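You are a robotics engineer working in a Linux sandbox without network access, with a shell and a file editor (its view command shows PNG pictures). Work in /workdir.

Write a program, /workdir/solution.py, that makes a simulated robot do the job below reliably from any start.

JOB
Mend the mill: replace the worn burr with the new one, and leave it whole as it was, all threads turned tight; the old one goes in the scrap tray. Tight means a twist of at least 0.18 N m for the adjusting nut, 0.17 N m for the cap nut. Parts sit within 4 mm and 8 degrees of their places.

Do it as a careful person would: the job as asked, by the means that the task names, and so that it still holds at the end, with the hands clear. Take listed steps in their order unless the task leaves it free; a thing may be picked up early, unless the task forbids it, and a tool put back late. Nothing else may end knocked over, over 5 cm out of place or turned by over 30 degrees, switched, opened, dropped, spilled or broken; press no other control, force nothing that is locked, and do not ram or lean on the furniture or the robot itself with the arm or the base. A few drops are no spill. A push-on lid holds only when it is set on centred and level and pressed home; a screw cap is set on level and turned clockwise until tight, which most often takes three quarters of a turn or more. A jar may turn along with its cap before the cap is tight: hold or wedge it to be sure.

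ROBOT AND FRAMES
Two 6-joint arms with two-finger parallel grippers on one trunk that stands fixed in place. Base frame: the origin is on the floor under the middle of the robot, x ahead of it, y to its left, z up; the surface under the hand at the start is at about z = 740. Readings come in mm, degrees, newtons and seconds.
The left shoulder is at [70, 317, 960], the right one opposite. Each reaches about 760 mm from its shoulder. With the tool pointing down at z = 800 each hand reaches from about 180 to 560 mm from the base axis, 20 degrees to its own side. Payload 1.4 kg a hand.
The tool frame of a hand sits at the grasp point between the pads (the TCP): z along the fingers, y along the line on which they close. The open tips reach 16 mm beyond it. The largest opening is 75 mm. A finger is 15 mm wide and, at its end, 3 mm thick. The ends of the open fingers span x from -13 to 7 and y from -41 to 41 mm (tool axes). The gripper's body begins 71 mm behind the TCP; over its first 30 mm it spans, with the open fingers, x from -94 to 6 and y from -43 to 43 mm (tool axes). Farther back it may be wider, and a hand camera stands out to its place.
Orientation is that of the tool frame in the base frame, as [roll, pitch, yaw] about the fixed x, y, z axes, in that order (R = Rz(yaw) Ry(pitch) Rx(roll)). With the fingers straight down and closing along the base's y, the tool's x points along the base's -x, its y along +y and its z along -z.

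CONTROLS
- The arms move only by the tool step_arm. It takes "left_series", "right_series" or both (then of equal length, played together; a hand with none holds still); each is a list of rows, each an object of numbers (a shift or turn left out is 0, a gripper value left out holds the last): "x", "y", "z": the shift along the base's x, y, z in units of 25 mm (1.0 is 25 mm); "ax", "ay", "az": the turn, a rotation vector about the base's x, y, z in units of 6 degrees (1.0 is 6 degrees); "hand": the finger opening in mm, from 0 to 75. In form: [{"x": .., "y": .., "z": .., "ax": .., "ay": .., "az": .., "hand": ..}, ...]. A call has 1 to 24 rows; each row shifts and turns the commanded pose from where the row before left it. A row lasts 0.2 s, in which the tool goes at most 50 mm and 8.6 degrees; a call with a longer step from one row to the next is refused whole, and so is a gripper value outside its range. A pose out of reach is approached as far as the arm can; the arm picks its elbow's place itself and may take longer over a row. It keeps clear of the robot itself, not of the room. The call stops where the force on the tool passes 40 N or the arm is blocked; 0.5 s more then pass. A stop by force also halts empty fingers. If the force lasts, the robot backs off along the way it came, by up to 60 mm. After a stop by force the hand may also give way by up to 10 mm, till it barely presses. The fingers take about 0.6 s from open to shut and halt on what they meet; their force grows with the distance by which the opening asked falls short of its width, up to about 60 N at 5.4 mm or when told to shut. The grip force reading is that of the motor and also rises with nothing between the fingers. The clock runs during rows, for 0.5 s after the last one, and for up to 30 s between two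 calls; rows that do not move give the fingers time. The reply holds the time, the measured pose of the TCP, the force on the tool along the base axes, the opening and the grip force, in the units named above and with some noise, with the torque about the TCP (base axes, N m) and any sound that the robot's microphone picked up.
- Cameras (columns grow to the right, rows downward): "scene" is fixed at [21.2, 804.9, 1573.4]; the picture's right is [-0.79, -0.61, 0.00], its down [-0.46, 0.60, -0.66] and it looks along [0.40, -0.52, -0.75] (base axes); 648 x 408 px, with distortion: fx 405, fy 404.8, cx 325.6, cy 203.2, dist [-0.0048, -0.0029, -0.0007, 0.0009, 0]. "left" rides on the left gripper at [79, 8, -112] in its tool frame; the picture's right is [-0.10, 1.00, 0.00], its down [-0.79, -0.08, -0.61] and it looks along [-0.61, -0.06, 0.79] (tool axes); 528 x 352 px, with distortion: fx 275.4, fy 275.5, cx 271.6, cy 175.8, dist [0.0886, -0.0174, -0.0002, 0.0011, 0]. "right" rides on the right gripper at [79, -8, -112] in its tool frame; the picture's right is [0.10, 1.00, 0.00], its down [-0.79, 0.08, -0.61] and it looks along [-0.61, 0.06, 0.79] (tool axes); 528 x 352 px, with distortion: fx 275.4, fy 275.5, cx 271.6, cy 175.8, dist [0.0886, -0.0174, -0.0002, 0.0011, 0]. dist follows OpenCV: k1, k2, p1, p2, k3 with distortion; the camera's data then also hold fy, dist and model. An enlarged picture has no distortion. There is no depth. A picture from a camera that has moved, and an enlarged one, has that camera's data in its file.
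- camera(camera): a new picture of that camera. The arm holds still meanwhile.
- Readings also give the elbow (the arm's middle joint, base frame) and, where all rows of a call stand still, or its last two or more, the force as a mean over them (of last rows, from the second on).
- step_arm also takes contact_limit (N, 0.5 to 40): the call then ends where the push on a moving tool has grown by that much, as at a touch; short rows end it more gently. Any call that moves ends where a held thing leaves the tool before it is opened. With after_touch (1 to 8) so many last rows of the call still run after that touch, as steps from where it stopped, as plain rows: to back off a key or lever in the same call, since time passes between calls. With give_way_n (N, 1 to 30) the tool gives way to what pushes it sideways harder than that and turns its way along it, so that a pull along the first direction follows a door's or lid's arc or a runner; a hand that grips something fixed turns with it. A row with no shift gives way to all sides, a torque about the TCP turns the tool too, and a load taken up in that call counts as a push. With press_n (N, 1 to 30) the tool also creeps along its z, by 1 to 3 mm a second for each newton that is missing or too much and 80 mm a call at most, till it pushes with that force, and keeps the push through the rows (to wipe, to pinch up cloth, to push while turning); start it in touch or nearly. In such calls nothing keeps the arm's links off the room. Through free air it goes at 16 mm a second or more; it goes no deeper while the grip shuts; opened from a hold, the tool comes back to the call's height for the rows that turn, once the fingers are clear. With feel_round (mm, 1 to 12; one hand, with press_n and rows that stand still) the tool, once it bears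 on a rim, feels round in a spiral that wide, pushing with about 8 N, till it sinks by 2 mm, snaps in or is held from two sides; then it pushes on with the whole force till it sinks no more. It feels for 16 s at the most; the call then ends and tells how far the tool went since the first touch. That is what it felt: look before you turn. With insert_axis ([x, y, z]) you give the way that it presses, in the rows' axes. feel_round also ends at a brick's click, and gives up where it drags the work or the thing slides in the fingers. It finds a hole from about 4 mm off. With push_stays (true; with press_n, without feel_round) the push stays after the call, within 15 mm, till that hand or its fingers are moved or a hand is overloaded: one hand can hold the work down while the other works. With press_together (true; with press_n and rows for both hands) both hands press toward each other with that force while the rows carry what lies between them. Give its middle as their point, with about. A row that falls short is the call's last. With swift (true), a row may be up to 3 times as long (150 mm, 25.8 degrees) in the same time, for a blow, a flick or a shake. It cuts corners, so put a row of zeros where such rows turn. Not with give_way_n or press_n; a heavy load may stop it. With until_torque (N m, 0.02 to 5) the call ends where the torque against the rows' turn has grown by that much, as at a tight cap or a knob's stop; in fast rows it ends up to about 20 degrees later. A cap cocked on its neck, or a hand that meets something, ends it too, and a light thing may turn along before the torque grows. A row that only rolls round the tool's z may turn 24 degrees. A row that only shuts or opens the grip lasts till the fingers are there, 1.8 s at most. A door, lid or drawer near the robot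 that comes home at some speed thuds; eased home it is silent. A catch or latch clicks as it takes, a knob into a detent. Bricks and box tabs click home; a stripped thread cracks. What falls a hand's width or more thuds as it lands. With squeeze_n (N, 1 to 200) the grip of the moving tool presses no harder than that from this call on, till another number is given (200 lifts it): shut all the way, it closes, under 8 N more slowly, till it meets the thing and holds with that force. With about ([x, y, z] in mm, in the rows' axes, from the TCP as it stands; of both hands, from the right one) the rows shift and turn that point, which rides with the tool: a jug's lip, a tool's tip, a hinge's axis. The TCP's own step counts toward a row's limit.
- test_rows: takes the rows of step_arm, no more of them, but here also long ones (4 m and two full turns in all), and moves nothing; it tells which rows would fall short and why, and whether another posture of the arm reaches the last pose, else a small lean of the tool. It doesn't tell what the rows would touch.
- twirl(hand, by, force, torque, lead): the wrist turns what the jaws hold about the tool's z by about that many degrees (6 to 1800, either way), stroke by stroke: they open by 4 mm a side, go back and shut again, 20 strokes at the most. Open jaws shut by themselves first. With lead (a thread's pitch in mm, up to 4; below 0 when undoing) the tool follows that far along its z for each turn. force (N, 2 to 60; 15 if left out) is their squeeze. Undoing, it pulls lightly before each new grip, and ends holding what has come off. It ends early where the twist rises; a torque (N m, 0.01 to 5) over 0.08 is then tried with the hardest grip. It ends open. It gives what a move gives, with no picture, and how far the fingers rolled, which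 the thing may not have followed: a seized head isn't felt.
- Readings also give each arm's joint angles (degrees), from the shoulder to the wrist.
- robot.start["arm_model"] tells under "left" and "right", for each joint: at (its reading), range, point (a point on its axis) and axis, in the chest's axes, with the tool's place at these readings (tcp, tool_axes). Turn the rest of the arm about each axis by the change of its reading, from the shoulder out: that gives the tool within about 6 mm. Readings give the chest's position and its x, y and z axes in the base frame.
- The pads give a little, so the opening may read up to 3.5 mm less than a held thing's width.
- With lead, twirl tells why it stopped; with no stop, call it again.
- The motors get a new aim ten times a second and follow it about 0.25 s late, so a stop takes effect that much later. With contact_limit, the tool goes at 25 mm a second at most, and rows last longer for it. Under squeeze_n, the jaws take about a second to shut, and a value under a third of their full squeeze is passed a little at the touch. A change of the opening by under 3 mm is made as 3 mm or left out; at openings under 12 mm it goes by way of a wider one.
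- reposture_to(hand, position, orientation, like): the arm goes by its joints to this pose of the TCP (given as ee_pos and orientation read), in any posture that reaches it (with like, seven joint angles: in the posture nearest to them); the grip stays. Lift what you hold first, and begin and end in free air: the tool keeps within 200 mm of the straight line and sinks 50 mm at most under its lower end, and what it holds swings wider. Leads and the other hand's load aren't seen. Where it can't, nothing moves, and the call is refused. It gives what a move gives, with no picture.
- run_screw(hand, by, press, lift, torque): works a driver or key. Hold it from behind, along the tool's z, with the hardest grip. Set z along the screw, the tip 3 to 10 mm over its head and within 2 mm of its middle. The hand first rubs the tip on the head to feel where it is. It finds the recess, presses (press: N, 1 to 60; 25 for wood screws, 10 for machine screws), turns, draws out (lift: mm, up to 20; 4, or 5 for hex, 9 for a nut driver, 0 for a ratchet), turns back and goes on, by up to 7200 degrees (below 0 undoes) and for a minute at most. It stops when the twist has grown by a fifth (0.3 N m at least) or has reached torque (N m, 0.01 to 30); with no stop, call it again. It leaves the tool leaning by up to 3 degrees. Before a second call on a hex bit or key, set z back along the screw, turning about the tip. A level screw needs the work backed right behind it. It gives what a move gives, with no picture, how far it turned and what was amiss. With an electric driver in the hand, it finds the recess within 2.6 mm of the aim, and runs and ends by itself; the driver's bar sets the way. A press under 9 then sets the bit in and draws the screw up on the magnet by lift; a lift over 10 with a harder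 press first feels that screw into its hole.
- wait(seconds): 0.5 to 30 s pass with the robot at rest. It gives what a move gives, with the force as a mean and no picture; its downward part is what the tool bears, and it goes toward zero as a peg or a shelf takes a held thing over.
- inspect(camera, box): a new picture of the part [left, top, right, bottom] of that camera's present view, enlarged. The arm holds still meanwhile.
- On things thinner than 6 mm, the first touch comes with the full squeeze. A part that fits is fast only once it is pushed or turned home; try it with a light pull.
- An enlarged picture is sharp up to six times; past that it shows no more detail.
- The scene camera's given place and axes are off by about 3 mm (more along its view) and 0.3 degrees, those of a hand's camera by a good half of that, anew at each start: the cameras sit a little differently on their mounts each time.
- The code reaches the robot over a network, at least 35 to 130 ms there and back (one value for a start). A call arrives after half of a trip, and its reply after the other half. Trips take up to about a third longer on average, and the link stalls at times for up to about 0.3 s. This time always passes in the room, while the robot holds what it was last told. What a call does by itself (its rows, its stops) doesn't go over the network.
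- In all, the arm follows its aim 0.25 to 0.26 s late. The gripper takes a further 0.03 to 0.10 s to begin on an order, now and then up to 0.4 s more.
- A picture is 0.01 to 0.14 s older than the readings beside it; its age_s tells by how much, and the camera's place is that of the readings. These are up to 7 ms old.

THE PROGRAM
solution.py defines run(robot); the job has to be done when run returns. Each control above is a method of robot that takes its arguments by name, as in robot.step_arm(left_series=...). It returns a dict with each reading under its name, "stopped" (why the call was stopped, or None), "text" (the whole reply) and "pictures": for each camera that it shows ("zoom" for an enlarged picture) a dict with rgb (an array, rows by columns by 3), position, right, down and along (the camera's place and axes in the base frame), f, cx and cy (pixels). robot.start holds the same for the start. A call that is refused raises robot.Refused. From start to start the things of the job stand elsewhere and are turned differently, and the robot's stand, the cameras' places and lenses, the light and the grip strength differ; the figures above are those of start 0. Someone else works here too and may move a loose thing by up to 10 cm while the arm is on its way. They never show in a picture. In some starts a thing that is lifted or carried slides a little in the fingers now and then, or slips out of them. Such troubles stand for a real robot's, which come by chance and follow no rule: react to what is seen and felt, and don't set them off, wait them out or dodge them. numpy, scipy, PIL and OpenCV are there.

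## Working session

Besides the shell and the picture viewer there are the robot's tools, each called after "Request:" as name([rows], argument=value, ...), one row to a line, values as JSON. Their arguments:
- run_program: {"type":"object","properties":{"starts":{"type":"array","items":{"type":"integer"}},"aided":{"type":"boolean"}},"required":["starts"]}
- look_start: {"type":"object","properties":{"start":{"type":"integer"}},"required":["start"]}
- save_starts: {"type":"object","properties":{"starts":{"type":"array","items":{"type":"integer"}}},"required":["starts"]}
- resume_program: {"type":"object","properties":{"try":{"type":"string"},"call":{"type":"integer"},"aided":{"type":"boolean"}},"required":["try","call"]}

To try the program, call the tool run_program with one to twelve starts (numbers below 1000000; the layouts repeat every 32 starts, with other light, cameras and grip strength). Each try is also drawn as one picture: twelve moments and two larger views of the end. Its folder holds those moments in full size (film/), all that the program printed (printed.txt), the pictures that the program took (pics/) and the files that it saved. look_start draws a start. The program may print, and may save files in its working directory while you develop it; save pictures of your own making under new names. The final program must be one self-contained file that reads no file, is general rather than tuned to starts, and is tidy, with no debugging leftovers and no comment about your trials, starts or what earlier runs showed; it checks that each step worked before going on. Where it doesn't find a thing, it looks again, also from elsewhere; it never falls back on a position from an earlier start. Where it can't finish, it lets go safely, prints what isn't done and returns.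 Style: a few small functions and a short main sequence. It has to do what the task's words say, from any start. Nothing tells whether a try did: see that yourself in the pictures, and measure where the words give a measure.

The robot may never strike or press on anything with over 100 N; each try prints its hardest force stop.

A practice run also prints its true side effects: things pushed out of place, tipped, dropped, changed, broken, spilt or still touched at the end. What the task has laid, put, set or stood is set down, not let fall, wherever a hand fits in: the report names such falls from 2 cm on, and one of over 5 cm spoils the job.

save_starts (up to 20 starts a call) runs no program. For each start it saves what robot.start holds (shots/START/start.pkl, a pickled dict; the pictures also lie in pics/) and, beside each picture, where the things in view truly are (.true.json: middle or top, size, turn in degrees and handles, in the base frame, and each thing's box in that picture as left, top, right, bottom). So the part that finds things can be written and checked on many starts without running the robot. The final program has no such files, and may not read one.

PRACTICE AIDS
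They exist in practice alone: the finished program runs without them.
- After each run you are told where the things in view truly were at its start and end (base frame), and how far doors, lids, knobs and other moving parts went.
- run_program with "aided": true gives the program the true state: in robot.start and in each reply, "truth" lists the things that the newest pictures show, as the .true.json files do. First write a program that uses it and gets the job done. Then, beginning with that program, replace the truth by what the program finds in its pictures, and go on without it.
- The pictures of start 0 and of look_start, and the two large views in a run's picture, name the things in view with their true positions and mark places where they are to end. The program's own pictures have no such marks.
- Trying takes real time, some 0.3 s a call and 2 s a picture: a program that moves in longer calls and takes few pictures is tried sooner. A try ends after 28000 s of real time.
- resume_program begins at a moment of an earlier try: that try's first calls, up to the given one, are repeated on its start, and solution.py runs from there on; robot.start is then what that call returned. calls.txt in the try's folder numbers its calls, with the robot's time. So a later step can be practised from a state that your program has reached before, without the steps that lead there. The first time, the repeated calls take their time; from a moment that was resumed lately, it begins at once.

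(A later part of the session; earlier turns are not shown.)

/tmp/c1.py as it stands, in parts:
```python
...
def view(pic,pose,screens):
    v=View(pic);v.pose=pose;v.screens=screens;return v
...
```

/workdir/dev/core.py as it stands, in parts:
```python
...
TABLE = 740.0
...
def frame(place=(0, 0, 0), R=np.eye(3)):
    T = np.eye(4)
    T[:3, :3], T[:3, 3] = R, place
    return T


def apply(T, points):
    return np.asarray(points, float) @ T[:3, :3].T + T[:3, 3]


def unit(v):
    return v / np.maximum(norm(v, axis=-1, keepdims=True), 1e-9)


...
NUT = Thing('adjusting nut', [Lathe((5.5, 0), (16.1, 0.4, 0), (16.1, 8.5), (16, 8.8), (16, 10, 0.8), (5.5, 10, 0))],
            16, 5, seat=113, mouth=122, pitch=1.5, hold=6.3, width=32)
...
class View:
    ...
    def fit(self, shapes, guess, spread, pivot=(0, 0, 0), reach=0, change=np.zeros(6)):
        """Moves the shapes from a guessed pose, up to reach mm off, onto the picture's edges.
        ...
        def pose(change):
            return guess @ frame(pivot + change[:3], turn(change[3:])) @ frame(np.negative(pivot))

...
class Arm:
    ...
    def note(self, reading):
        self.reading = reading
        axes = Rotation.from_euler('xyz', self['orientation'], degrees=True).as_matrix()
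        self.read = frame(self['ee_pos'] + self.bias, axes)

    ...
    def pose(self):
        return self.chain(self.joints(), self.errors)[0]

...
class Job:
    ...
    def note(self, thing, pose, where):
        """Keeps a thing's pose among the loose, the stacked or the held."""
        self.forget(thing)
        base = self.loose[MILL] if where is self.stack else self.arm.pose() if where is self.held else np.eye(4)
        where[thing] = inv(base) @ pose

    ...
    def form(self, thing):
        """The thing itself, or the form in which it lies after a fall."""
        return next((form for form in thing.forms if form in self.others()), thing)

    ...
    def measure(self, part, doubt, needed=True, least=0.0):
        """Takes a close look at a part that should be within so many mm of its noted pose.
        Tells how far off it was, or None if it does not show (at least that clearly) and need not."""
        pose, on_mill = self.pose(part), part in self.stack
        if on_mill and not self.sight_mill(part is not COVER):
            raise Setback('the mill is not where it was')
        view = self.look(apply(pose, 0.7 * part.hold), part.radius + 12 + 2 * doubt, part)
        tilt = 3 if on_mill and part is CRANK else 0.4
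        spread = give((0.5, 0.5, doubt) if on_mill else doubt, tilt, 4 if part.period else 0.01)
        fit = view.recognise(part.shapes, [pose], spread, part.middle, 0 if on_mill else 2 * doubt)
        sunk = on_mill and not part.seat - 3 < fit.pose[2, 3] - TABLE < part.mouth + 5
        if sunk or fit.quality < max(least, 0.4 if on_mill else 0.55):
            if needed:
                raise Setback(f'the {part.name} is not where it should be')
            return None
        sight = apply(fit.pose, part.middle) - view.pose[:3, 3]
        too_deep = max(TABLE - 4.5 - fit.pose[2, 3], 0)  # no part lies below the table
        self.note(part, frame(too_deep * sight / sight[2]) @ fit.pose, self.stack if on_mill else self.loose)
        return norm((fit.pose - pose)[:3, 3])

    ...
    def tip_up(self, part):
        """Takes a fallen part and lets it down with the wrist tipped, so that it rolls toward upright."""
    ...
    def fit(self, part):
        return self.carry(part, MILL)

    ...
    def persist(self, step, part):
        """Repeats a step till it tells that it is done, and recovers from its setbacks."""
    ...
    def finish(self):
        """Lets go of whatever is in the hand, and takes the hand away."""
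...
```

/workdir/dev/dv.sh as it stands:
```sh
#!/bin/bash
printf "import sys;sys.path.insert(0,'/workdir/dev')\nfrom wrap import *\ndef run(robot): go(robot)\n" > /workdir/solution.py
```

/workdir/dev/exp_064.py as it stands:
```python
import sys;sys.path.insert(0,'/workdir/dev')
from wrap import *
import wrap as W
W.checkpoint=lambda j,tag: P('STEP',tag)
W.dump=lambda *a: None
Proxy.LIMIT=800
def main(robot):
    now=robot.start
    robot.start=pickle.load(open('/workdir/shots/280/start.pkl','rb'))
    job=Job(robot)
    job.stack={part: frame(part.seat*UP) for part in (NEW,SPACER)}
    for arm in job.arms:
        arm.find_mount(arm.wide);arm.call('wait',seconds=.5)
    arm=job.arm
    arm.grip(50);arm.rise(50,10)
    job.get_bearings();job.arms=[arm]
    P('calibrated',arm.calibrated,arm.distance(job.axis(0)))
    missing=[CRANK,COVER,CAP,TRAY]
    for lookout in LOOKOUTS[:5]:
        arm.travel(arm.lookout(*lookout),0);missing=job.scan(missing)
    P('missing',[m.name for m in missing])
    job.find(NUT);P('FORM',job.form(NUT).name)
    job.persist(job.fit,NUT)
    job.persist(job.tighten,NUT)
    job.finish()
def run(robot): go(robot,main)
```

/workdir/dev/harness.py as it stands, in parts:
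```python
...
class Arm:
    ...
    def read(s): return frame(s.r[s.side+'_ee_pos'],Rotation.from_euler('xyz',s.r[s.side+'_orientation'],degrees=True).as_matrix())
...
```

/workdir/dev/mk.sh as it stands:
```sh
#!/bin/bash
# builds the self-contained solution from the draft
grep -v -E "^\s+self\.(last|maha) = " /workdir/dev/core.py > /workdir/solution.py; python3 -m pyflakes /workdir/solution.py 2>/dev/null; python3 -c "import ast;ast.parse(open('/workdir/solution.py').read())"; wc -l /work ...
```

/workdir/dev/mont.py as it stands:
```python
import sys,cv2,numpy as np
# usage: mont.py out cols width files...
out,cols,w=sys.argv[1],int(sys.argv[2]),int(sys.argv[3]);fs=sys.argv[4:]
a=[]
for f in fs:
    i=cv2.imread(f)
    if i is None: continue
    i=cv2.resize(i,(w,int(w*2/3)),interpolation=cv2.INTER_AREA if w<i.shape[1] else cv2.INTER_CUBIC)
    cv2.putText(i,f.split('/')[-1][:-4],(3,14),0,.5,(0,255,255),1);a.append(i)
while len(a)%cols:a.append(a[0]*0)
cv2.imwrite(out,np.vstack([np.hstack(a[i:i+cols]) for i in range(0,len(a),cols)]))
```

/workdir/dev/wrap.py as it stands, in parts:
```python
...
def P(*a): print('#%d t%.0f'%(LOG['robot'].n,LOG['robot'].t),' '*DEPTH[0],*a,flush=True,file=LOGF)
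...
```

View /workdir/runs/064_start280/film.png

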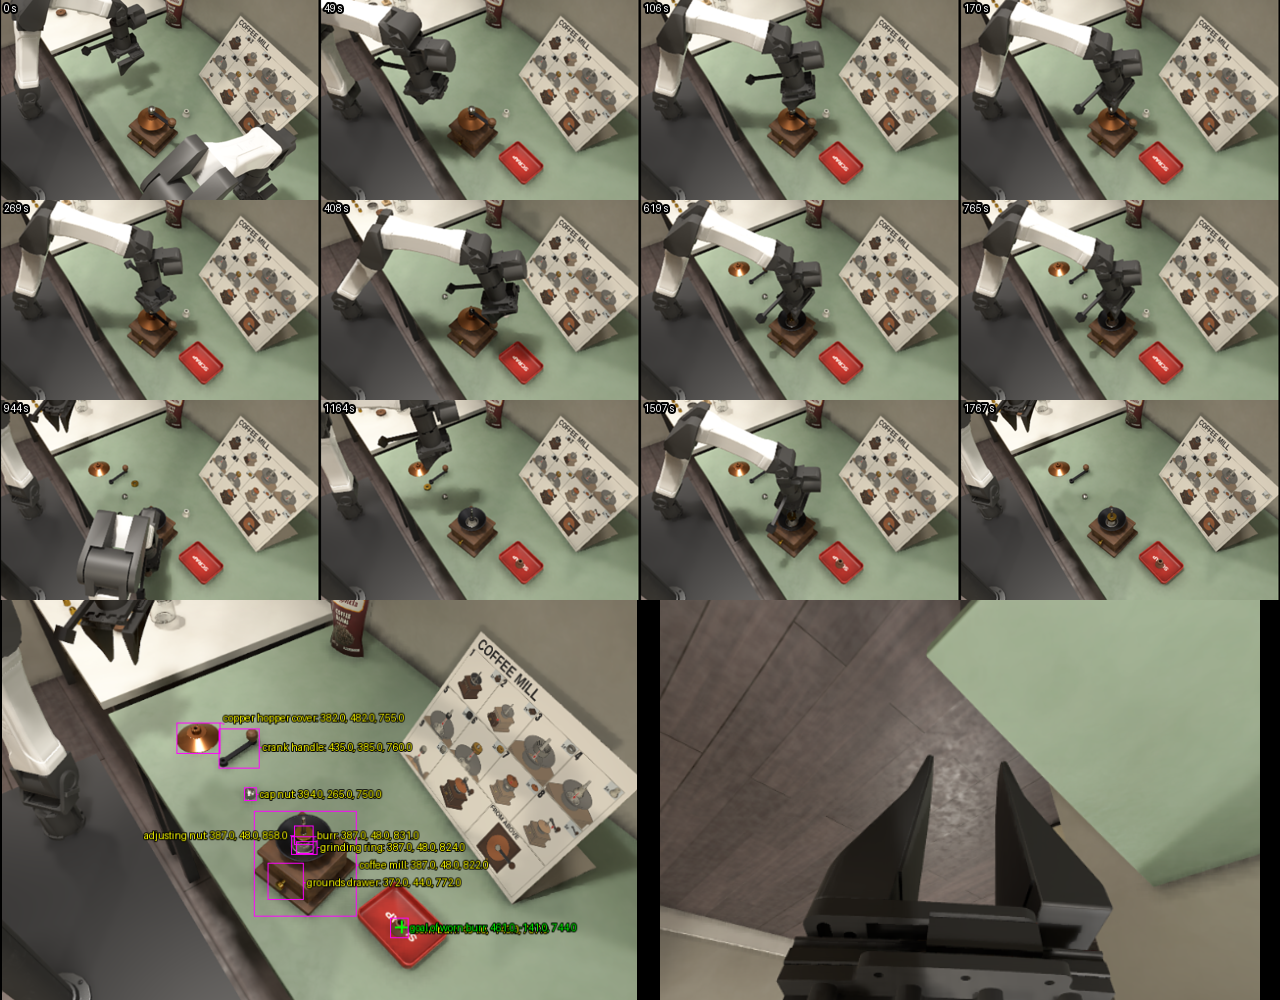

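```bash
cd /workdir; awk '{n=substr($1,2)+0} n>=86 && n<=135' runs/064_start280/log.txt | cut -c1-150 | head -50; awk '$1>=94 && $1<=103' runs/064_start280/steps.txt | cut -c1-220; awk '$1>=127 && $1<=134' runs/064_start280/steps.txt | cut -c1-220; tail -8 runs/064_start280/log.txt | cut -c1-150
```

```text
#86 t1232   see nut q0.80 [ 0.1  0.1 -0.2  0.1 -0.3 -0.1] n 138
#86 t1232   see millF q0.51 [ 0. -0.  0.  0.  0. -0.] n 43
#86 t1232   see nut1 q0.38 [ 3.6  0.2  4.9  0.  -0.5  3. ] n 141
#86 t1232   see nut2 q0.88 [ 0.   0.  -0.1 -0.1 -0.   0. ] n 144
#86 t1232  => True
#86 t1232  FORM upturned adjusting nut
#86 t1232  STEP fit adjusting nut
#86 t1232  carry adjusting nut mill
#86 t1232   tip_up adjusting nut
#86 t1232    plan_tipping upturned adjusting nut
#86 t1232    => (left, [ 9.1 -0.  15.8]y-0t47, [-5.6  0.  18.6]y-0t30, [330.7 370.7 740. ]y-167t0, [312. 196. 740.]y-174t0)
#86 t1232    take upturned adjusting nut [330.7 370.7 740. ]y-167t0 [ 9.1 -0.  15.8]y-0t47
#90 t1255     see nut2 q0.95 [-0.1  0.  -0.   0.2  0.   0. ] n 151
#96 t1260     see nut2 q0.94 [ 0.9  0.1 -2.   0.2 -0.1  0. ] n 211
#102 t1266     close_on upturned adjusting nut 30
#103 t1268  STEP recover adjusting nut
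#103 t1268  recover adjusting nut
#103 t1268   empty_hand upturned adjusting nut
#106 t1273   search adjusting nut
#110 t1277    see millC q0.76 [-0.7  0.4  2.6  4.   1.5 -1.2] n 196
#110 t1277    maha 4.3
#112 t1277    see nut q0.82 [ 0.1  0.  -0.2 -0.1 -0.3 -0.1] n 170
#112 t1277    see millF q0.67 [ 0. -0.  0. -0.  0. -0.] n 48
#112 t1277    see nut1 q0.34 [ 2.7  1.5 -7.5  0.   0.2 -2.3] n 184
#112 t1277    see nut2 q0.82 [ 0.1  0.  -0.2 -0.2  0.   0.1] n 176
#112 t1277   => True
#116 t1283   see millC q0.77 [-0.7 -0.9  1.1 -1.9 -0.1 -0.5] n 415
#116 t1283  carry adjusting nut mill
#116 t1283   tip_up adjusting nut
#116 t1283    plan_tipping upturned adjusting nut
#116 t1283    => (left, [ 9.1 -0.  15.8]y-0t47, [-5.6  0.  18.6]y-0t30, [343.9 371.5 740. ]y-137t0, [312. 228. 740.]y167t0)
#116 t1283    take upturned adjusting nut [343.9 371.5 740. ]y-137t0 [ 9.1 -0.  15.8]y-0t47
#120 t1291     see nut2 q0.94 [-0.1  0.  -0.1  0.2  0.1  0. ] n 131
#126 t1296     see nut2 q0.96 [ 0.   0.   0.   0.  -0.1 -0. ] n 168
#133 t1302     close_on upturned adjusting nut 30
#134 t1304     => None F [-1.1  1.1  1.1] [0.05 0.01 0.03] w 30.0
#134 t1304     draw_up upturned adjusting nut
94 1259 l 1 [-1.7  0.1 -0.4  0.   0.3  0.2] -> [358.1 351.  760.5] [-176.7   42.1 -165.6] [-0.4  0.  -0.5] [ 0.   -0.05 -0.02] 45.6
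95 1260 l 4 [ -1.1   0.  -19.6  -0.3   0.2  -0.1] -> [356.1 350.5 740.9] [-176.4   41.5 -165.5] [0.  0.2 3.5] [0.   0.09 0.  ] 45.6
97 1262 l 2 [-9.9 -1.8  0.1 -0.1 -0.2 -0.1] -> [346.4 348.2 739.5] [-176.5   41.3 -165.6] [ 1.5  0.6 -0.6] [-0.01  0.09 -0.03] 45.6
98 1262 l 1 [-0.2  0.7  1.3 -0.1 -0.4  0. ] -> [345.3 349.  740.8] [-176.    41.8 -165.1] [ 0.8 -0.1 -1.2] [0.   0.09 0.05] 45.6
99 1263 l 1 [ 0.7  0.1  0.3  0.1  0.1 -0.1] -> [345.3 349.1 740.8] [-176.    41.8 -165.1] [ 0.2 -1.2 -0.4] [0.02 0.06 0.04] 45.6
100 1264 l 1 [ 0.7 -0.   0.3  0.1  0.1 -0.1] -> [345.3 348.5 741.1] [-176.1   41.5 -165.4] [ 0.  -0.8 -1.4] [ 0.06 -0.05  0.06] 45.6
101 1265 l 1 [ 0.7  0.5  0.   0.1 -0.2  0.1] -> [346.7 350.  742.4] [-176.    42.  -165.3] [-0.3  0.1  0.3] [-0.03  0.04  0.04] 45.6
102 1266 l 1 [-0.5 -0.7 -1.   0.   0.2  0. ] -> [345.9 349.7 741.1] [-176.4   41.6 -165.6] [-0.6  1.1  0. ] [ 0.01 -0.07 -0.03] 45.6
103 1268 l 1 [0. 0. 0. 0. 0. 0.] -> [347.4 349.8 741.4] [-176.2   41.9 -165.4] [0.4 0.7 0.3] [ 0.01 -0.04 -0.01] 0.0
127 1297 l 1 [-4.1 -3.7  0.4 -0.   0.1  0.1] -> [368.1 350.6 740.9] [ 179.2   42.6 -139.2] [ 2.4  0.4 -0.8] [-0.03  0.08 -0.06] 45.6
128 1298 l 1 [-2.3  0.5  0.9 -0.   0.1  0.2] -> [364.3 352.1 741.5] [ 179.2   42.5 -138.8] [-0.8  1.  -3.8] [-0.04 -0.08 -0.08] 45.6
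129 1299 l 1 [ 0.7 -0.7  0.5  0.   0.1 -0.1] -> [363.4 351.2 741.9] [ 179.    42.2 -139.1] [-0.9  0.  -2.3] [ 0.02 -0.06 -0.03] 45.6
130 1300 l 1 [ 1.4  0.   0.1  0.1 -0.2  0. ] -> [365.9 350.5 742.7] [ 179.2   42.4 -138.9] [0.  0.7 0.1] [-0.02 -0.05 -0.04] 45.6
131 1301 l 1 [-0.6  0.6 -0.5  0.1  0.  -0. ] -> [365.9 350.7 742.7] [ 179.2   42.4 -138.9] [-0.8  0.1 -0.4] [ 0.   -0.05  0.  ] 45.6
132 1302 l 1 [-0.6  0.4 -0.5  0.1  0.  -0. ] -> [366.  350.8 742.8] [ 179.2   42.4 -138.9] [-0.5 -0.1  1.7] [-0.03  0.09 -0.04] 45.6
133 1302 l 1 [-0.6  0.4 -0.6  0.1  0.  -0. ] -> [364.9 351.4 742.4] [ 178.7   42.7 -139.1] [-0.8 -0.2  3.4] [0.   0.06 0.03] 45.6
134 1304 l 1 [0. 0. 0. 0. 0. 0.] -> [364.7 352.1 742.5] [ 178.7   42.8 -139. ] [-1.1  1.1  1.1] [0.05 0.01 0.03] 30.0
#418 t1745    close_on adjusting nut 200
#419 t1747    => None F [0.6 0.5 0.4] [0.03 0.14 0.01] w 30.0
#426 t1755   let_go adjusting nut {}
#429 t1758   see millC q0.87 [ 1.   0.2  0.1 -0.1 -0.   0.2] n 301
#430 t1758   see nut q0.95 [ 0.  -0.  -0.  -0.1 -0.1  0. ] n 199
#430 t1758  => True
#430 t1758  empty_hand adjusting nut
#436 t1767  END real 487s cpu 106s
```

```bash
cd /workdir; cp dev/core.py dev/core_064.py; python3 - <<'E'
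p='/workdir/dev/core.py';s=open(p).read()
a="""        sight = apply(fit.pose, part.middle) - view.pose[:3, 3]
        too_deep = max(TABLE - 4.5 - fit.pose[2, 3], 0)  # no part lies below the table
        self.note(part, frame(too_deep * sight / sight[2]) @ fit.pose, self.stack if on_mill else self.loose)
"""
b="""        sight = unit(apply(fit.pose, part.middle) - view.pose[:3, 3])
        nearer = max(TABLE - 4.5 - fit.pose[2, 3], 0) / max(-sight[2], 0.5)  # no part lies below the table
        self.note(part, frame(-nearer * sight) @ fit.pose, self.stack if on_mill else self.loose)
"""
assert s.count(a)==1
open(p,'w').write(s.replace(a,b))
e=open('/workdir/dev/exp_064.py').read()
e=e.replace("""    job.persist(job.fit,NUT)
    job.persist(job.tighten,NUT)
    job.finish()
""","""    def stand(part):
        job.tip_up(part);P('FORM',job.form(part).name);return job.form(part) is part
    job.persist(stand,NUT)
""").replace('LIMIT=800','LIMIT=260')
open('/workdir/solution.py','w').write(e)
E
```

```text
(no output)
```

Request:
resume_program(try="061_start280", call=839)

```text
start 280: the program ran to its end; ended at 1322 s after 169 calls; force stops 0; side effects: none; picture: runs/065_start280/film.png
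truly, at the start (base frame, mm): coffee mill middle [388.0, 48.0, 822.0], turned -76.0 degrees; grounds drawer middle [372.0, 44.0, 772.0], turned -76.0 degrees; burr middle [549.0, 52.0, 753.0], turned -146.0 degrees; copper hopper cover middle [388.0, 48.0, 865.0], turned -76.0 degrees; crank handle middle [399.0, 5.0, 901.0], turned -76.0 degrees; cap nut middle [388.0, 48.0, 903.0], turned -76.0 degrees; scrap top [460.0, -141.0, 744.0], turned 94.0 degrees; scrap tray middle [460.0, -141.0, 751.0], turned 94.0 degrees
truly, at the end (base frame, mm): coffee mill middle [387.0, 48.0, 822.0], turned -75.0 degrees; grounds drawer middle [372.0, 44.0, 772.0], turned -75.0 degrees; grinding ring middle [387.0, 48.0, 824.0], turned -75.0 degrees; burr middle [388.0, 48.0, 831.0], turned -137.0 degrees; spacer sleeve middle [388.0, 48.0, 848.0], turned -72.0 degrees; copper hopper cover middle [382.0, 482.0, 755.0], turned -14.0 degrees; crank handle middle [431.0, 383.0, 760.0], turned 13.0 degrees; adjusting nut middle [300.0, 251.0, 745.0], turned 79.0 degrees; cap nut middle [394.0, 265.0, 750.0], turned -79.0 degrees; worn burr middle [454.0, -143.0, 757.0], turned -122.0 degrees; scrap top [461.0, -141.0, 744.0], turned 94.0 degrees
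```

```bash
cd /workdir; bash dev/mk.sh; awk 'length>120' solution.py; d=$(ls -d runs/*_start280 | tail -1); grep -E "STEP|FORM|tip_up|END|STOP|SOUND|recover|close_on|=> None" $d/log.txt | cut -c1-150 | head -30; awk '$1>=94 && $1<=103' $d/steps.txt | cut -c1-200; diff dev/sol_061.py solution.py
```

```text
1463 /workdir/solution.py
#78 t1212  FORM upturned adjusting nut
#78 t1212  STEP stand adjusting nut
#78 t1212  tip_up adjusting nut
#90 t1244    close_on upturned adjusting nut 30
#91 t1245    => None F [-0.6  1.   0.3] [-0.02 -0.03 -0.03] w 30.8
#114 t1270  FORM fallen adjusting nut
#114 t1270  tip_up adjusting nut
#130 t1290    close_on fallen adjusting nut 30
#131 t1291    => None F [1.6 0.3 0.2] [-0.01 -0.06  0.  ] w 30.8
#158 t1321  FORM adjusting nut
#158 t1321  END real 175s cpu 64s
94 1250 l 5 [  3.8   0.7 183.9   0.   -0.    0. ] -> [353.3 350.2 958. ] [-177.1   40.6 -166.1] [ 0.2 -1.6 -4.9] [ 0.   -0.08  0.01] 30.8
95 1250 l 1 [ 0.   0.   2.2  0.  -0.   0. ] -> [352.6 350.2 959.4] [-177.1   40.6 -166.1] [-3.2 -0.9 -4.1] [ 0.02 -0.02  0.04] 30.8
96 1252 l 6 [ -20.9 -158.1   18.9   -3.4   40.9   -6. ] -> [332.8 194.  983.8] [ 178.6    0.6 -174.1] [-5.1  2.2 -4.6] [ 0.01 -0.04 -0.07] 30.8
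97 1254 l 8 [   9.8   -3.8 -172.9   -3.7   35.7    1.5] -> [344.2 188.3 809.1] [ 178.2  -34.6 -172.4] [-8.1  0.9 -0.2] [ 0.07 -0.06 -0.02] 30.8
98 1255 l 1 [-1.6  1.9 -0.2  0.1  0.7 -0.1] -> [343.4 189.6 808.7] [ 178.1  -35.2 -172.5] [-2.7  0.6  1. ] [0.04 0.   0.02] 30.8
99 1256 l 2 [-0.2  0.1 -5.   0.1  0.1  0.1] -> [342.6 190.1 805.3] [ 177.9  -35.6 -172.3] [-7.7  1.7  1.6] [ 0.06  0.01 -0.03] 30.8
100 1257 l 2 [-0.3  0.1 -5.  -0.  -0.3 -0. ] -> [343.6 190.  800.9] [ 178.   -35.4 -172.3] [-5.6  1.7  1.9] [ 0.03  0.09 -0.07] 30.8
101 1258 l 2 [-0.4  0.1 -5.   0.  -0.1 -0.1] -> [342.5 190.1 794.6] [ 178.2  -35.  -172.4] [ 0.9  0.3 -0.2] [0.01 0.03 0.  ] 30.8
102 1259 l 2 [ 0.1 -0.  -4.9  0.1  0.3 -0.1] -> [342.  190.  789.5] [ 178.   -35.4 -172.3] [-4.7  1.2  0.4] [ 0.03 -0.02  0.02] 30.8
103 1260 l 2 [-0.1  0.  -5.   0.  -0.1 -0.1] -> [342.5 189.7 786.9] [ 178.   -35.4 -172.4] [-2.2  0.6  1.5] [ 0.02 -0.09 -0.05] 30.8
285c285,290
< NUT.may_lie(5 * UP, 32, 16.1, 90)
---
> ON_EDGE = NUT.may_lie(5 * UP, 32, 16.1, 90)
> UPTURNED = Thing('upturned adjusting nut', [
>     Lathe((5.5, 0), (16.1, 0.4, 0), (16.1, 8.5), (16, 8.8), (16, 10, 0.8), (6.4, 10, 0), (5.5, 9.1))],
>     16, 5, hold=8, width=32)
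> NUT.forms.append(UPTURNED)
> CHAMFER = [Lathe((5.5, 9), (8, 9), (8, 10), (6.6, 10, 0))]  # round the hole in the adjusting nut's underside
683c688
< TIPPINGS = ((0, -30, 42), (180, 42, -30))  # the hand's heading on a fallen part, its lean before and after
---
> TIPPINGS = ((0, -30, 47), (180, 47, -30))  # the hand's heading on a fallen part, its lean before and after
807c812,813
<                         best, spotted = fit.quality, (form, pose)
---
>                         upturned = form is NUT and view.fit(CHAMFER, fit.pose, give(0.02, 0.01)).quality > 0.33
>                         best, spotted = fit.quality, (UPTURNED if upturned else form, pose)
943,945c949,951
<         sight = apply(fit.pose, part.middle) - view.pose[:3, 3]
<         too_deep = max(TABLE - 4.5 - fit.pose[2, 3], 0)  # no part lies below the table
<         self.note(part, frame(too_deep * sight / sight[2]) @ fit.pose, self.stack if on_mill else self.loose)
---
>         sight = unit(apply(fit.pose, part.middle) - view.pose[:3, 3])
>         nearer = max(TABLE - 4.5 - fit.pose[2, 3], 0) / max(-sight[2], 0.5)  # no part lies below the table
>         self.note(part, frame(-nearer * sight) @ fit.pose, self.stack if on_mill else self.loose)
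1210a1217,1219
>         if form is UPTURNED and ON_EDGE in self.loose:  # its faces look alike, but the tipping tells which is which
>             pose, underside = self.loose[ON_EDGE], (target @ tipped @ inv(grasp))[:3, 2]
>             self.loose[ON_EDGE] = turned(pose, 180 * (pose[:3, 0] @ underside > 0), pose[:3, 3])
```

```bash
cd /workdir; cp solution.py dev/sol_066.py; cp dev/core.py dev/core_066.py; head -3 solution.py; grep -n -E "open\(|/workdir|truth" solution.py
```

```text
"""Replaces the worn burr of a coffee mill.

Things are found by fitting their shapes to the edges in the hand cameras' pictures. The mill is also the landmark
```

Request:
run_program(starts=[284,285,286,287,288,289,290,291,292,293])

```text
start 284: the program ran to its end; ended at 1872 s after 1411 calls; force stops 0; side effects: none; picture: runs/066_start284/film.png
truly, at the start (base frame, mm): coffee mill middle [405.0, 221.0, 822.0], turned -147.0 degrees; grounds drawer middle [397.0, 235.0, 772.0], turned -147.0 degrees; burr middle [455.0, 91.0, 753.0], turned -59.0 degrees; copper hopper cover middle [405.0, 221.0, 865.0], turned -147.0 degrees; crank handle middle [368.0, 197.0, 901.0], turned -147.0 degrees; cap nut middle [405.0, 221.0, 903.0], turned -147.0 degrees; scrap top [330.0, -41.0, 744.0], turned -145.0 degrees; scrap tray middle [330.0, -41.0, 751.0], turned -145.0 degrees; leaflet middle [760.0, 204.0, 873.0], turned -97.0 degrees
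truly, at the end (base frame, mm): coffee mill middle [405.0, 221.0, 822.0], turned -147.0 degrees; grounds drawer middle [397.0, 235.0, 772.0], turned -147.0 degrees; grinding ring middle [405.0, 221.0, 824.0], turned -147.0 degrees; burr middle [406.0, 222.0, 831.0], turned -52.0 degrees; spacer sleeve middle [405.0, 222.0, 848.0], turned -169.0 degrees; copper hopper cover middle [406.0, 221.0, 865.0], turned -175.0 degrees; crank handle middle [368.0, 198.0, 901.0], turned -147.0 degrees; adjusting nut middle [405.0, 221.0, 858.0], turned 90.0 degrees; cap nut middle [405.0, 221.0, 903.0], turned -45.0 degrees; worn burr middle [333.0, -46.0, 757.0], turned 171.0 degrees
Another go: stopped in row 4 (left hand): the held thing left the tool; the commanded pose is now the measured one.
Another go: stopped in row 3 (left hand): the held thing left the tool; the commanded pose is now the measured one.
Another go: stopped in row 7 (left hand): the held thing left the tool; the commanded pose is now the measured one.
Another go: the adjusting nut is not where it should be.

start 285: the program ran to its end; ended at 1932 s after 1378 calls; force stops 0; side effects: none; picture: runs/066_start285/film.png
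truly, at the start (base frame, mm): coffee mill middle [511.0, 136.0, 822.0], turned -40.0 degrees; grounds drawer middle [501.0, 124.0, 772.0], turned -40.0 degrees; burr middle [327.0, 125.0, 753.0], turned 156.0 degrees; copper hopper cover middle [511.0, 136.0, 865.0], turned -40.0 degrees; crank handle middle [546.0, 108.0, 901.0], turned -40.0 degrees; cap nut middle [511.0, 136.0, 903.0], turned -40.0 degrees; scrap top [490.0, -160.0, 744.0], turned -90.0 degrees; scrap tray middle [490.0, -160.0, 751.0], turned -90.0 degrees; leaflet middle [785.0, 108.0, 873.0], turned -88.0 degrees
truly, at the end (base frame, mm): coffee mill middle [511.0, 136.0, 822.0], turned -40.0 degrees; grounds drawer middle [501.0, 124.0, 772.0], turned -40.0 degrees; grinding ring middle [511.0, 137.0, 824.0], turned -40.0 degrees; burr middle [511.0, 137.0, 831.0], turned 169.0 degrees; spacer sleeve middle [511.0, 137.0, 848.0], turned -42.0 degrees; copper hopper cover middle [512.0, 137.0, 865.0], turned -51.0 degrees; crank handle middle [545.0, 108.0, 901.0], turned -41.0 degrees; adjusting nut middle [511.0, 136.0, 858.0], turned 66.0 degrees; cap nut middle [511.0, 136.0, 903.0], turned 53.0 degrees; worn burr middle [498.0, -166.0, 757.0], turned -66.0 degrees; scrap top [490.0, -160.0, 744.0], turned -90.0 degrees
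Another go: the scrap tray is not where it was.
Another go: the cover is not where it should be.

start 286: the program ran to its end; ended at 1951 s after 1402 calls; force stops 0; side effects: none; picture: runs/066_start286/film.png
truly, at the start (base frame, mm): coffee mill middle [462.0, 80.0, 822.0], turned -53.0 degrees; grounds drawer middle [449.0, 71.0, 772.0], turned -53.0 degrees; burr middle [393.0, -59.0, 753.0], turned 60.0 degrees; copper hopper cover middle [462.0, 80.0, 865.0], turned -53.0 degrees; crank handle middle [488.0, 45.0, 901.0], turned -53.0 degrees; cap nut middle [462.0, 80.0, 903.0], turned -53.0 degrees; scrap top [490.0, -160.0, 744.0], turned -90.0 degrees; scrap tray middle [490.0, -160.0, 751.0], turned -90.0 degrees; leaflet middle [761.0, 136.0, 873.0], turned -82.0 degrees
truly, at the end (base frame, mm): coffee mill middle [462.0, 81.0, 822.0], turned -53.0 degrees; grounds drawer middle [449.0, 71.0, 772.0], turned -53.0 degrees; copper hopper cover middle [462.0, 80.0, 865.0], turned -52.0 degrees; crank handle middle [486.0, 43.0, 901.0], turned -57.0 degrees; cap nut middle [462.0, 81.0, 903.0], turned 42.0 degrees; worn burr middle [498.0, -161.0, 757.0], turned -113.0 degrees; scrap top [490.0, -160.0, 744.0], turned -90.0 degrees

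start 287: the program ran to its end; ended at 1765 s after 1286 calls; force stops 0; side effects: none; picture: runs/066_start287/film.png
truly, at the start (base frame, mm): coffee mill middle [445.0, 261.0, 822.0], turned -131.0 degrees; grounds drawer middle [433.0, 271.0, 772.0], turned -131.0 degrees; burr middle [312.0, 143.0, 753.0], turned -61.0 degrees; copper hopper cover middle [445.0, 261.0, 865.0], turned -131.0 degrees; crank handle middle [416.0, 227.0, 901.0], turned -131.0 degrees; cap nut middle [445.0, 261.0, 903.0], turned -131.0 degrees; scrap top [440.0, -110.0, 744.0], turned -90.0 degrees; scrap tray middle [440.0, -110.0, 751.0], turned -90.0 degrees; leaflet middle [687.0, 210.0, 873.0], turned -83.0 degrees
truly, at the end (base frame, mm): coffee mill middle [446.0, 261.0, 822.0], turned -131.0 degrees; grounds drawer middle [433.0, 271.0, 772.0], turned -131.0 degrees; burr middle [445.0, 261.0, 831.0], turned -23.0 degrees; copper hopper cover middle [446.0, 261.0, 865.0], turned -132.0 degrees; crank handle middle [416.0, 228.0, 901.0], turned -132.0 degrees; adjusting nut middle [446.0, 261.0, 858.0], turned -121.0 degrees; cap nut middle [445.0, 261.0, 903.0], turned -135.0 degrees; worn burr middle [440.0, -112.0, 757.0], turned 178.0 degrees; scrap top [440.0, -110.0, 744.0], turned -90.0 degrees
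Another go: the new burr is not where it should be.
Another go: the new burr is not in the fingers.

start 288: the program ran to its end; ended at 1786 s after 1318 calls; force stops 0; side effects: none; picture: runs/066_start288/film.png
truly, at the start (base frame, mm): coffee mill middle [532.0, 335.0, 822.0], turned -116.0 degrees; grounds drawer middle [518.0, 341.0, 772.0], turned -116.0 degrees; burr middle [497.0, 75.0, 753.0], turned -159.0 degrees; copper hopper cover middle [532.0, 335.0, 865.0], turned -116.0 degrees; crank handle middle [513.0, 294.0, 901.0], turned -116.0 degrees; cap nut middle [532.0, 335.0, 903.0], turned -116.0 degrees; scrap top [540.0, -60.0, 744.0], turned -90.0 degrees; scrap tray middle [540.0, -60.0, 751.0], turned -90.0 degrees
truly, at the end (base frame, mm): coffee mill middle [532.0, 335.0, 822.0], turned -116.0 degrees; grounds drawer middle [518.0, 342.0, 772.0], turned -116.0 degrees; copper hopper cover middle [532.0, 335.0, 865.0], turned -116.0 degrees; crank handle middle [512.0, 295.0, 901.0], turned -118.0 degrees; cap nut middle [532.0, 335.0, 903.0], turned -16.0 degrees; worn burr middle [537.0, -62.0, 757.0], turned -157.0 degrees; scrap top [540.0, -60.0, 744.0], turned -90.0 degrees

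start 289: the program ran to its end; ended at 1866 s after 1382 calls; force stops 0; side effects: none; picture: runs/066_start289/film.png
truly, at the start (base frame, mm): coffee mill middle [492.0, 304.0, 822.0], turned -60.0 degrees; grounds drawer middle [479.0, 296.0, 772.0], turned -60.0 degrees; burr middle [580.0, 158.0, 753.0], turned -161.0 degrees; copper hopper cover middle [492.0, 304.0, 865.0], turned -60.0 degrees; crank handle middle [515.0, 265.0, 901.0], turned -60.0 degrees; cap nut middle [492.0, 304.0, 903.0], turned -60.0 degrees; scrap top [497.0, -36.0, 744.0], turned 100.0 degrees; scrap tray middle [497.0, -36.0, 751.0], turned 100.0 degrees
truly, at the end (base frame, mm): coffee mill middle [492.0, 304.0, 822.0], turned -60.0 degrees; grounds drawer middle [478.0, 296.0, 772.0], turned -60.0 degrees; grinding ring middle [491.0, 304.0, 824.0], turned -60.0 degrees; burr middle [492.0, 304.0, 831.0], turned -139.0 degrees; copper hopper cover middle [493.0, 304.0, 865.0], turned -84.0 degrees; crank handle middle [513.0, 264.0, 901.0], turned -62.0 degrees; cap nut middle [492.0, 304.0, 903.0], turned 33.0 degrees; worn burr middle [504.0, -31.0, 757.0], turned -99.0 degrees; scrap top [497.0, -36.0, 744.0], turned 100.0 degrees
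Another go: the new burr is not where it should be.

start 290: the program ran to its end; ended at 1780 s after 1265 calls; force stops 0; side effects: none; picture: runs/066_start290/film.png
truly, at the start (base frame, mm): coffee mill middle [497.0, 345.0, 822.0], turned -89.0 degrees; grounds drawer middle [481.0, 345.0, 772.0], turned -89.0 degrees; burr middle [398.0, 133.0, 753.0], turned -102.0 degrees; copper hopper cover middle [497.0, 345.0, 865.0], turned -89.0 degrees; crank handle middle [497.0, 301.0, 901.0], turned -89.0 degrees; cap nut middle [497.0, 345.0, 903.0], turned -89.0 degrees; scrap top [555.0, 97.0, 744.0], turned -70.0 degrees
truly, at the end (base frame, mm): coffee mill middle [496.0, 345.0, 822.0], turned -89.0 degrees; grounds drawer middle [480.0, 345.0, 772.0], turned -89.0 degrees; copper hopper cover middle [496.0, 345.0, 865.0], turned -90.0 degrees; crank handle middle [497.0, 301.0, 901.0], turned -90.0 degrees; cap nut middle [496.0, 345.0, 903.0], turned 2.0 degrees; worn burr middle [551.0, 94.0, 757.0], turned -118.0 degrees; scrap top [555.0, 97.0, 744.0], turned -70.0 degrees

start 291: the program ran to its end; ended at 1889 s after 1434 calls; force stops 0; side effects: none; picture: runs/066_start291/film.png
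truly, at the start (base frame, mm): coffee mill middle [463.0, 99.0, 822.0], turned -86.0 degrees; grounds drawer middle [447.0, 98.0, 772.0], turned -86.0 degrees; burr middle [651.0, 38.0, 753.0], turned 40.0 degrees; copper hopper cover middle [463.0, 99.0, 865.0], turned -86.0 degrees; crank handle middle [465.0, 55.0, 901.0], turned -86.0 degrees; cap nut middle [463.0, 99.0, 903.0], turned -86.0 degrees; scrap top [590.0, -110.0, 744.0], turned -90.0 degrees; scrap tray middle [590.0, -110.0, 751.0], turned -90.0 degrees; leaflet middle [837.0, 285.0, 873.0], turned -88.0 degrees
truly, at the end (base frame, mm): coffee mill middle [462.0, 99.0, 822.0], turned -86.0 degrees; grounds drawer middle [447.0, 98.0, 772.0], turned -86.0 degrees; copper hopper cover middle [462.0, 98.0, 865.0], turned -86.0 degrees; crank handle middle [462.0, 54.0, 901.0], turned -90.0 degrees; cap nut middle [462.0, 99.0, 903.0], turned 12.0 degrees; worn burr middle [572.0, -98.0, 757.0], turned -130.0 degrees; scrap top [590.0, -110.0, 744.0], turned -90.0 degrees

start 292: the program ran to its end; ended at 1699 s after 1267 calls; force stops 0; side effects: none; picture: runs/066_start292/film.png
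truly, at the start (base frame, mm): coffee mill middle [496.0, 192.0, 822.0], turned -80.0 degrees; grounds drawer middle [481.0, 189.0, 772.0], turned -80.0 degrees; burr middle [515.0, 19.0, 753.0], turned -91.0 degrees; copper hopper cover middle [496.0, 192.0, 865.0], turned -80.0 degrees; crank handle middle [504.0, 149.0, 901.0], turned -80.0 degrees; cap nut middle [496.0, 192.0, 903.0], turned -80.0 degrees; scrap top [491.0, -97.0, 744.0], turned -30.0 degrees; scrap tray middle [491.0, -97.0, 751.0], turned -30.0 degrees
truly, at the end (base frame, mm): coffee mill middle [496.0, 192.0, 822.0], turned -79.0 degrees; grounds drawer middle [480.0, 190.0, 772.0], turned -79.0 degrees; copper hopper cover middle [497.0, 192.0, 865.0], turned -81.0 degrees; crank handle middle [504.0, 149.0, 901.0], turned -80.0 degrees; cap nut middle [496.0, 192.0, 903.0], turned -81.0 degrees; worn burr middle [489.0, -94.0, 757.0], turned -108.0 degrees; scrap top [491.0, -97.0, 744.0], turned -30.0 degrees

start 293: the program ran to its end; ended at 1785 s after 1270 calls; force stops 0; side effects: none; picture: runs/066_start293/film.png
truly, at the start (base frame, mm): coffee mill middle [515.0, 297.0, 822.0], turned -160.0 degrees; grounds drawer middle [509.0, 312.0, 772.0], turned -160.0 degrees; burr middle [571.0, 128.0, 753.0], turned -144.0 degrees; copper hopper cover middle [515.0, 297.0, 865.0], turned -160.0 degrees; crank handle middle [473.0, 282.0, 901.0], turned -160.0 degrees; cap nut middle [515.0, 297.0, 903.0], turned -160.0 degrees; scrap top [452.0, -3.0, 744.0], turned -132.0 degrees; scrap tray middle [452.0, -3.0, 751.0], turned -132.0 degrees
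truly, at the end (base frame, mm): coffee mill middle [515.0, 297.0, 822.0], turned -160.0 degrees; grounds drawer middle [509.0, 312.0, 772.0], turned -160.0 degrees; copper hopper cover middle [515.0, 297.0, 865.0], turned -162.0 degrees; crank handle middle [473.0, 282.0, 901.0], turned -161.0 degrees; cap nut middle [515.0, 297.0, 903.0], turned -162.0 degrees; worn burr middle [454.0, -1.0, 757.0], turned 162.0 degrees; scrap top [452.0, -3.0, 744.0], turned -132.0 degrees
```

```bash
cd /workdir; cmp solution.py dev/sol_066.py && cmp solution.py runs/066_start293/solution.py && echo same; for s in 284 285 287 289; do echo $s $(grep " wait" runs/066_start$s/calls.txt | cut -d' ' -f1 | tr '\n' ' '); done; python3 - <<'E'
import cv2,numpy as np
t=[]
for s in range(284,294):
    im=cv2.imread(f'/workdir/runs/066_start{s}/film.png')[600:1000,0:640].copy()
    cv2.putText(im,str(s),(8,30),0,1,(0,255,255),2);t.append(cv2.resize(im,(480,300),interpolation=cv2.INTER_AREA))
t+= [t[0]*0]*2
cv2.imwrite('/tmp/ends.png',np.vstack([np.hstack(t[i:i+4]) for i in (0,4,8)]))
E
cat dev/near.py | head -30
```

```text
same
284 324 613 788 808 1407
285 604 1016 1374
287 602 635 1282
289 617 1378
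import glob,subprocess,sys
def near(run,c,b,a):
    n=lambda f:int(f.split('/')[-1].split('_')[0])
    fs=[f for f in sorted(glob.glob(f'runs/{run}/pics/*.png'),key=n) if n(f)>0]
    calls=[l.split() for l in open(f'runs/{run}/calls.txt')]
    pc=[int(l[0]) for l in calls if l[3] in('camera','inspect')]
    k=sum(p<=c for p in pc)
    return fs[k-b:k+a]
if __name__=='__main__':
    fs=[]
    for spec in sys.argv[3:]:
        run,c,b,a=spec.split(',');fs+=near(run,int(c),int(b),int(a))
    subprocess.run(['python3','dev/mont.py','/tmp/m.png',sys.argv[1],sys.argv[2],*fs])
```

View /tmp/ends.png

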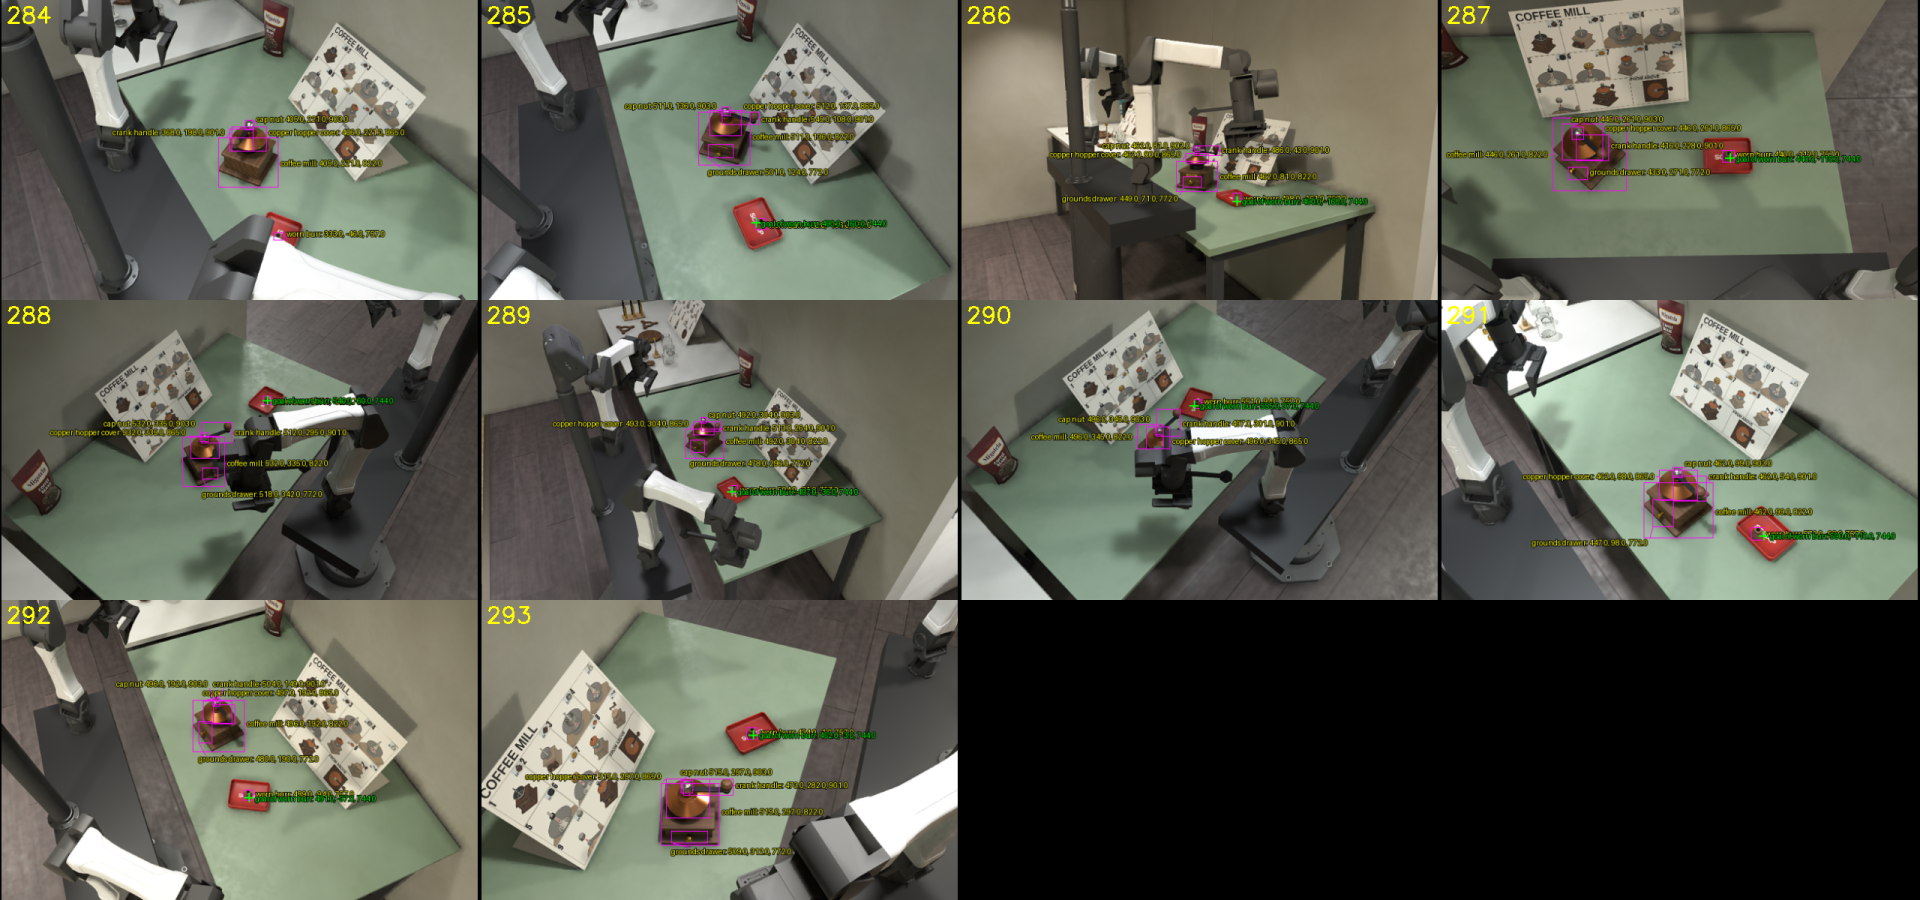

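```bash
cd /workdir; python3 dev/near.py 6 300 066_start284,324,2,4 066_start284,613,2,4 066_start284,788,2,4 066_start284,808,2,4 066_start285,604,2,4 066_start285,1016,2,4 066_start287,602,2,4 066_start287,635,2,4 066_start289,617,2,4
```

```text
(no output)
```

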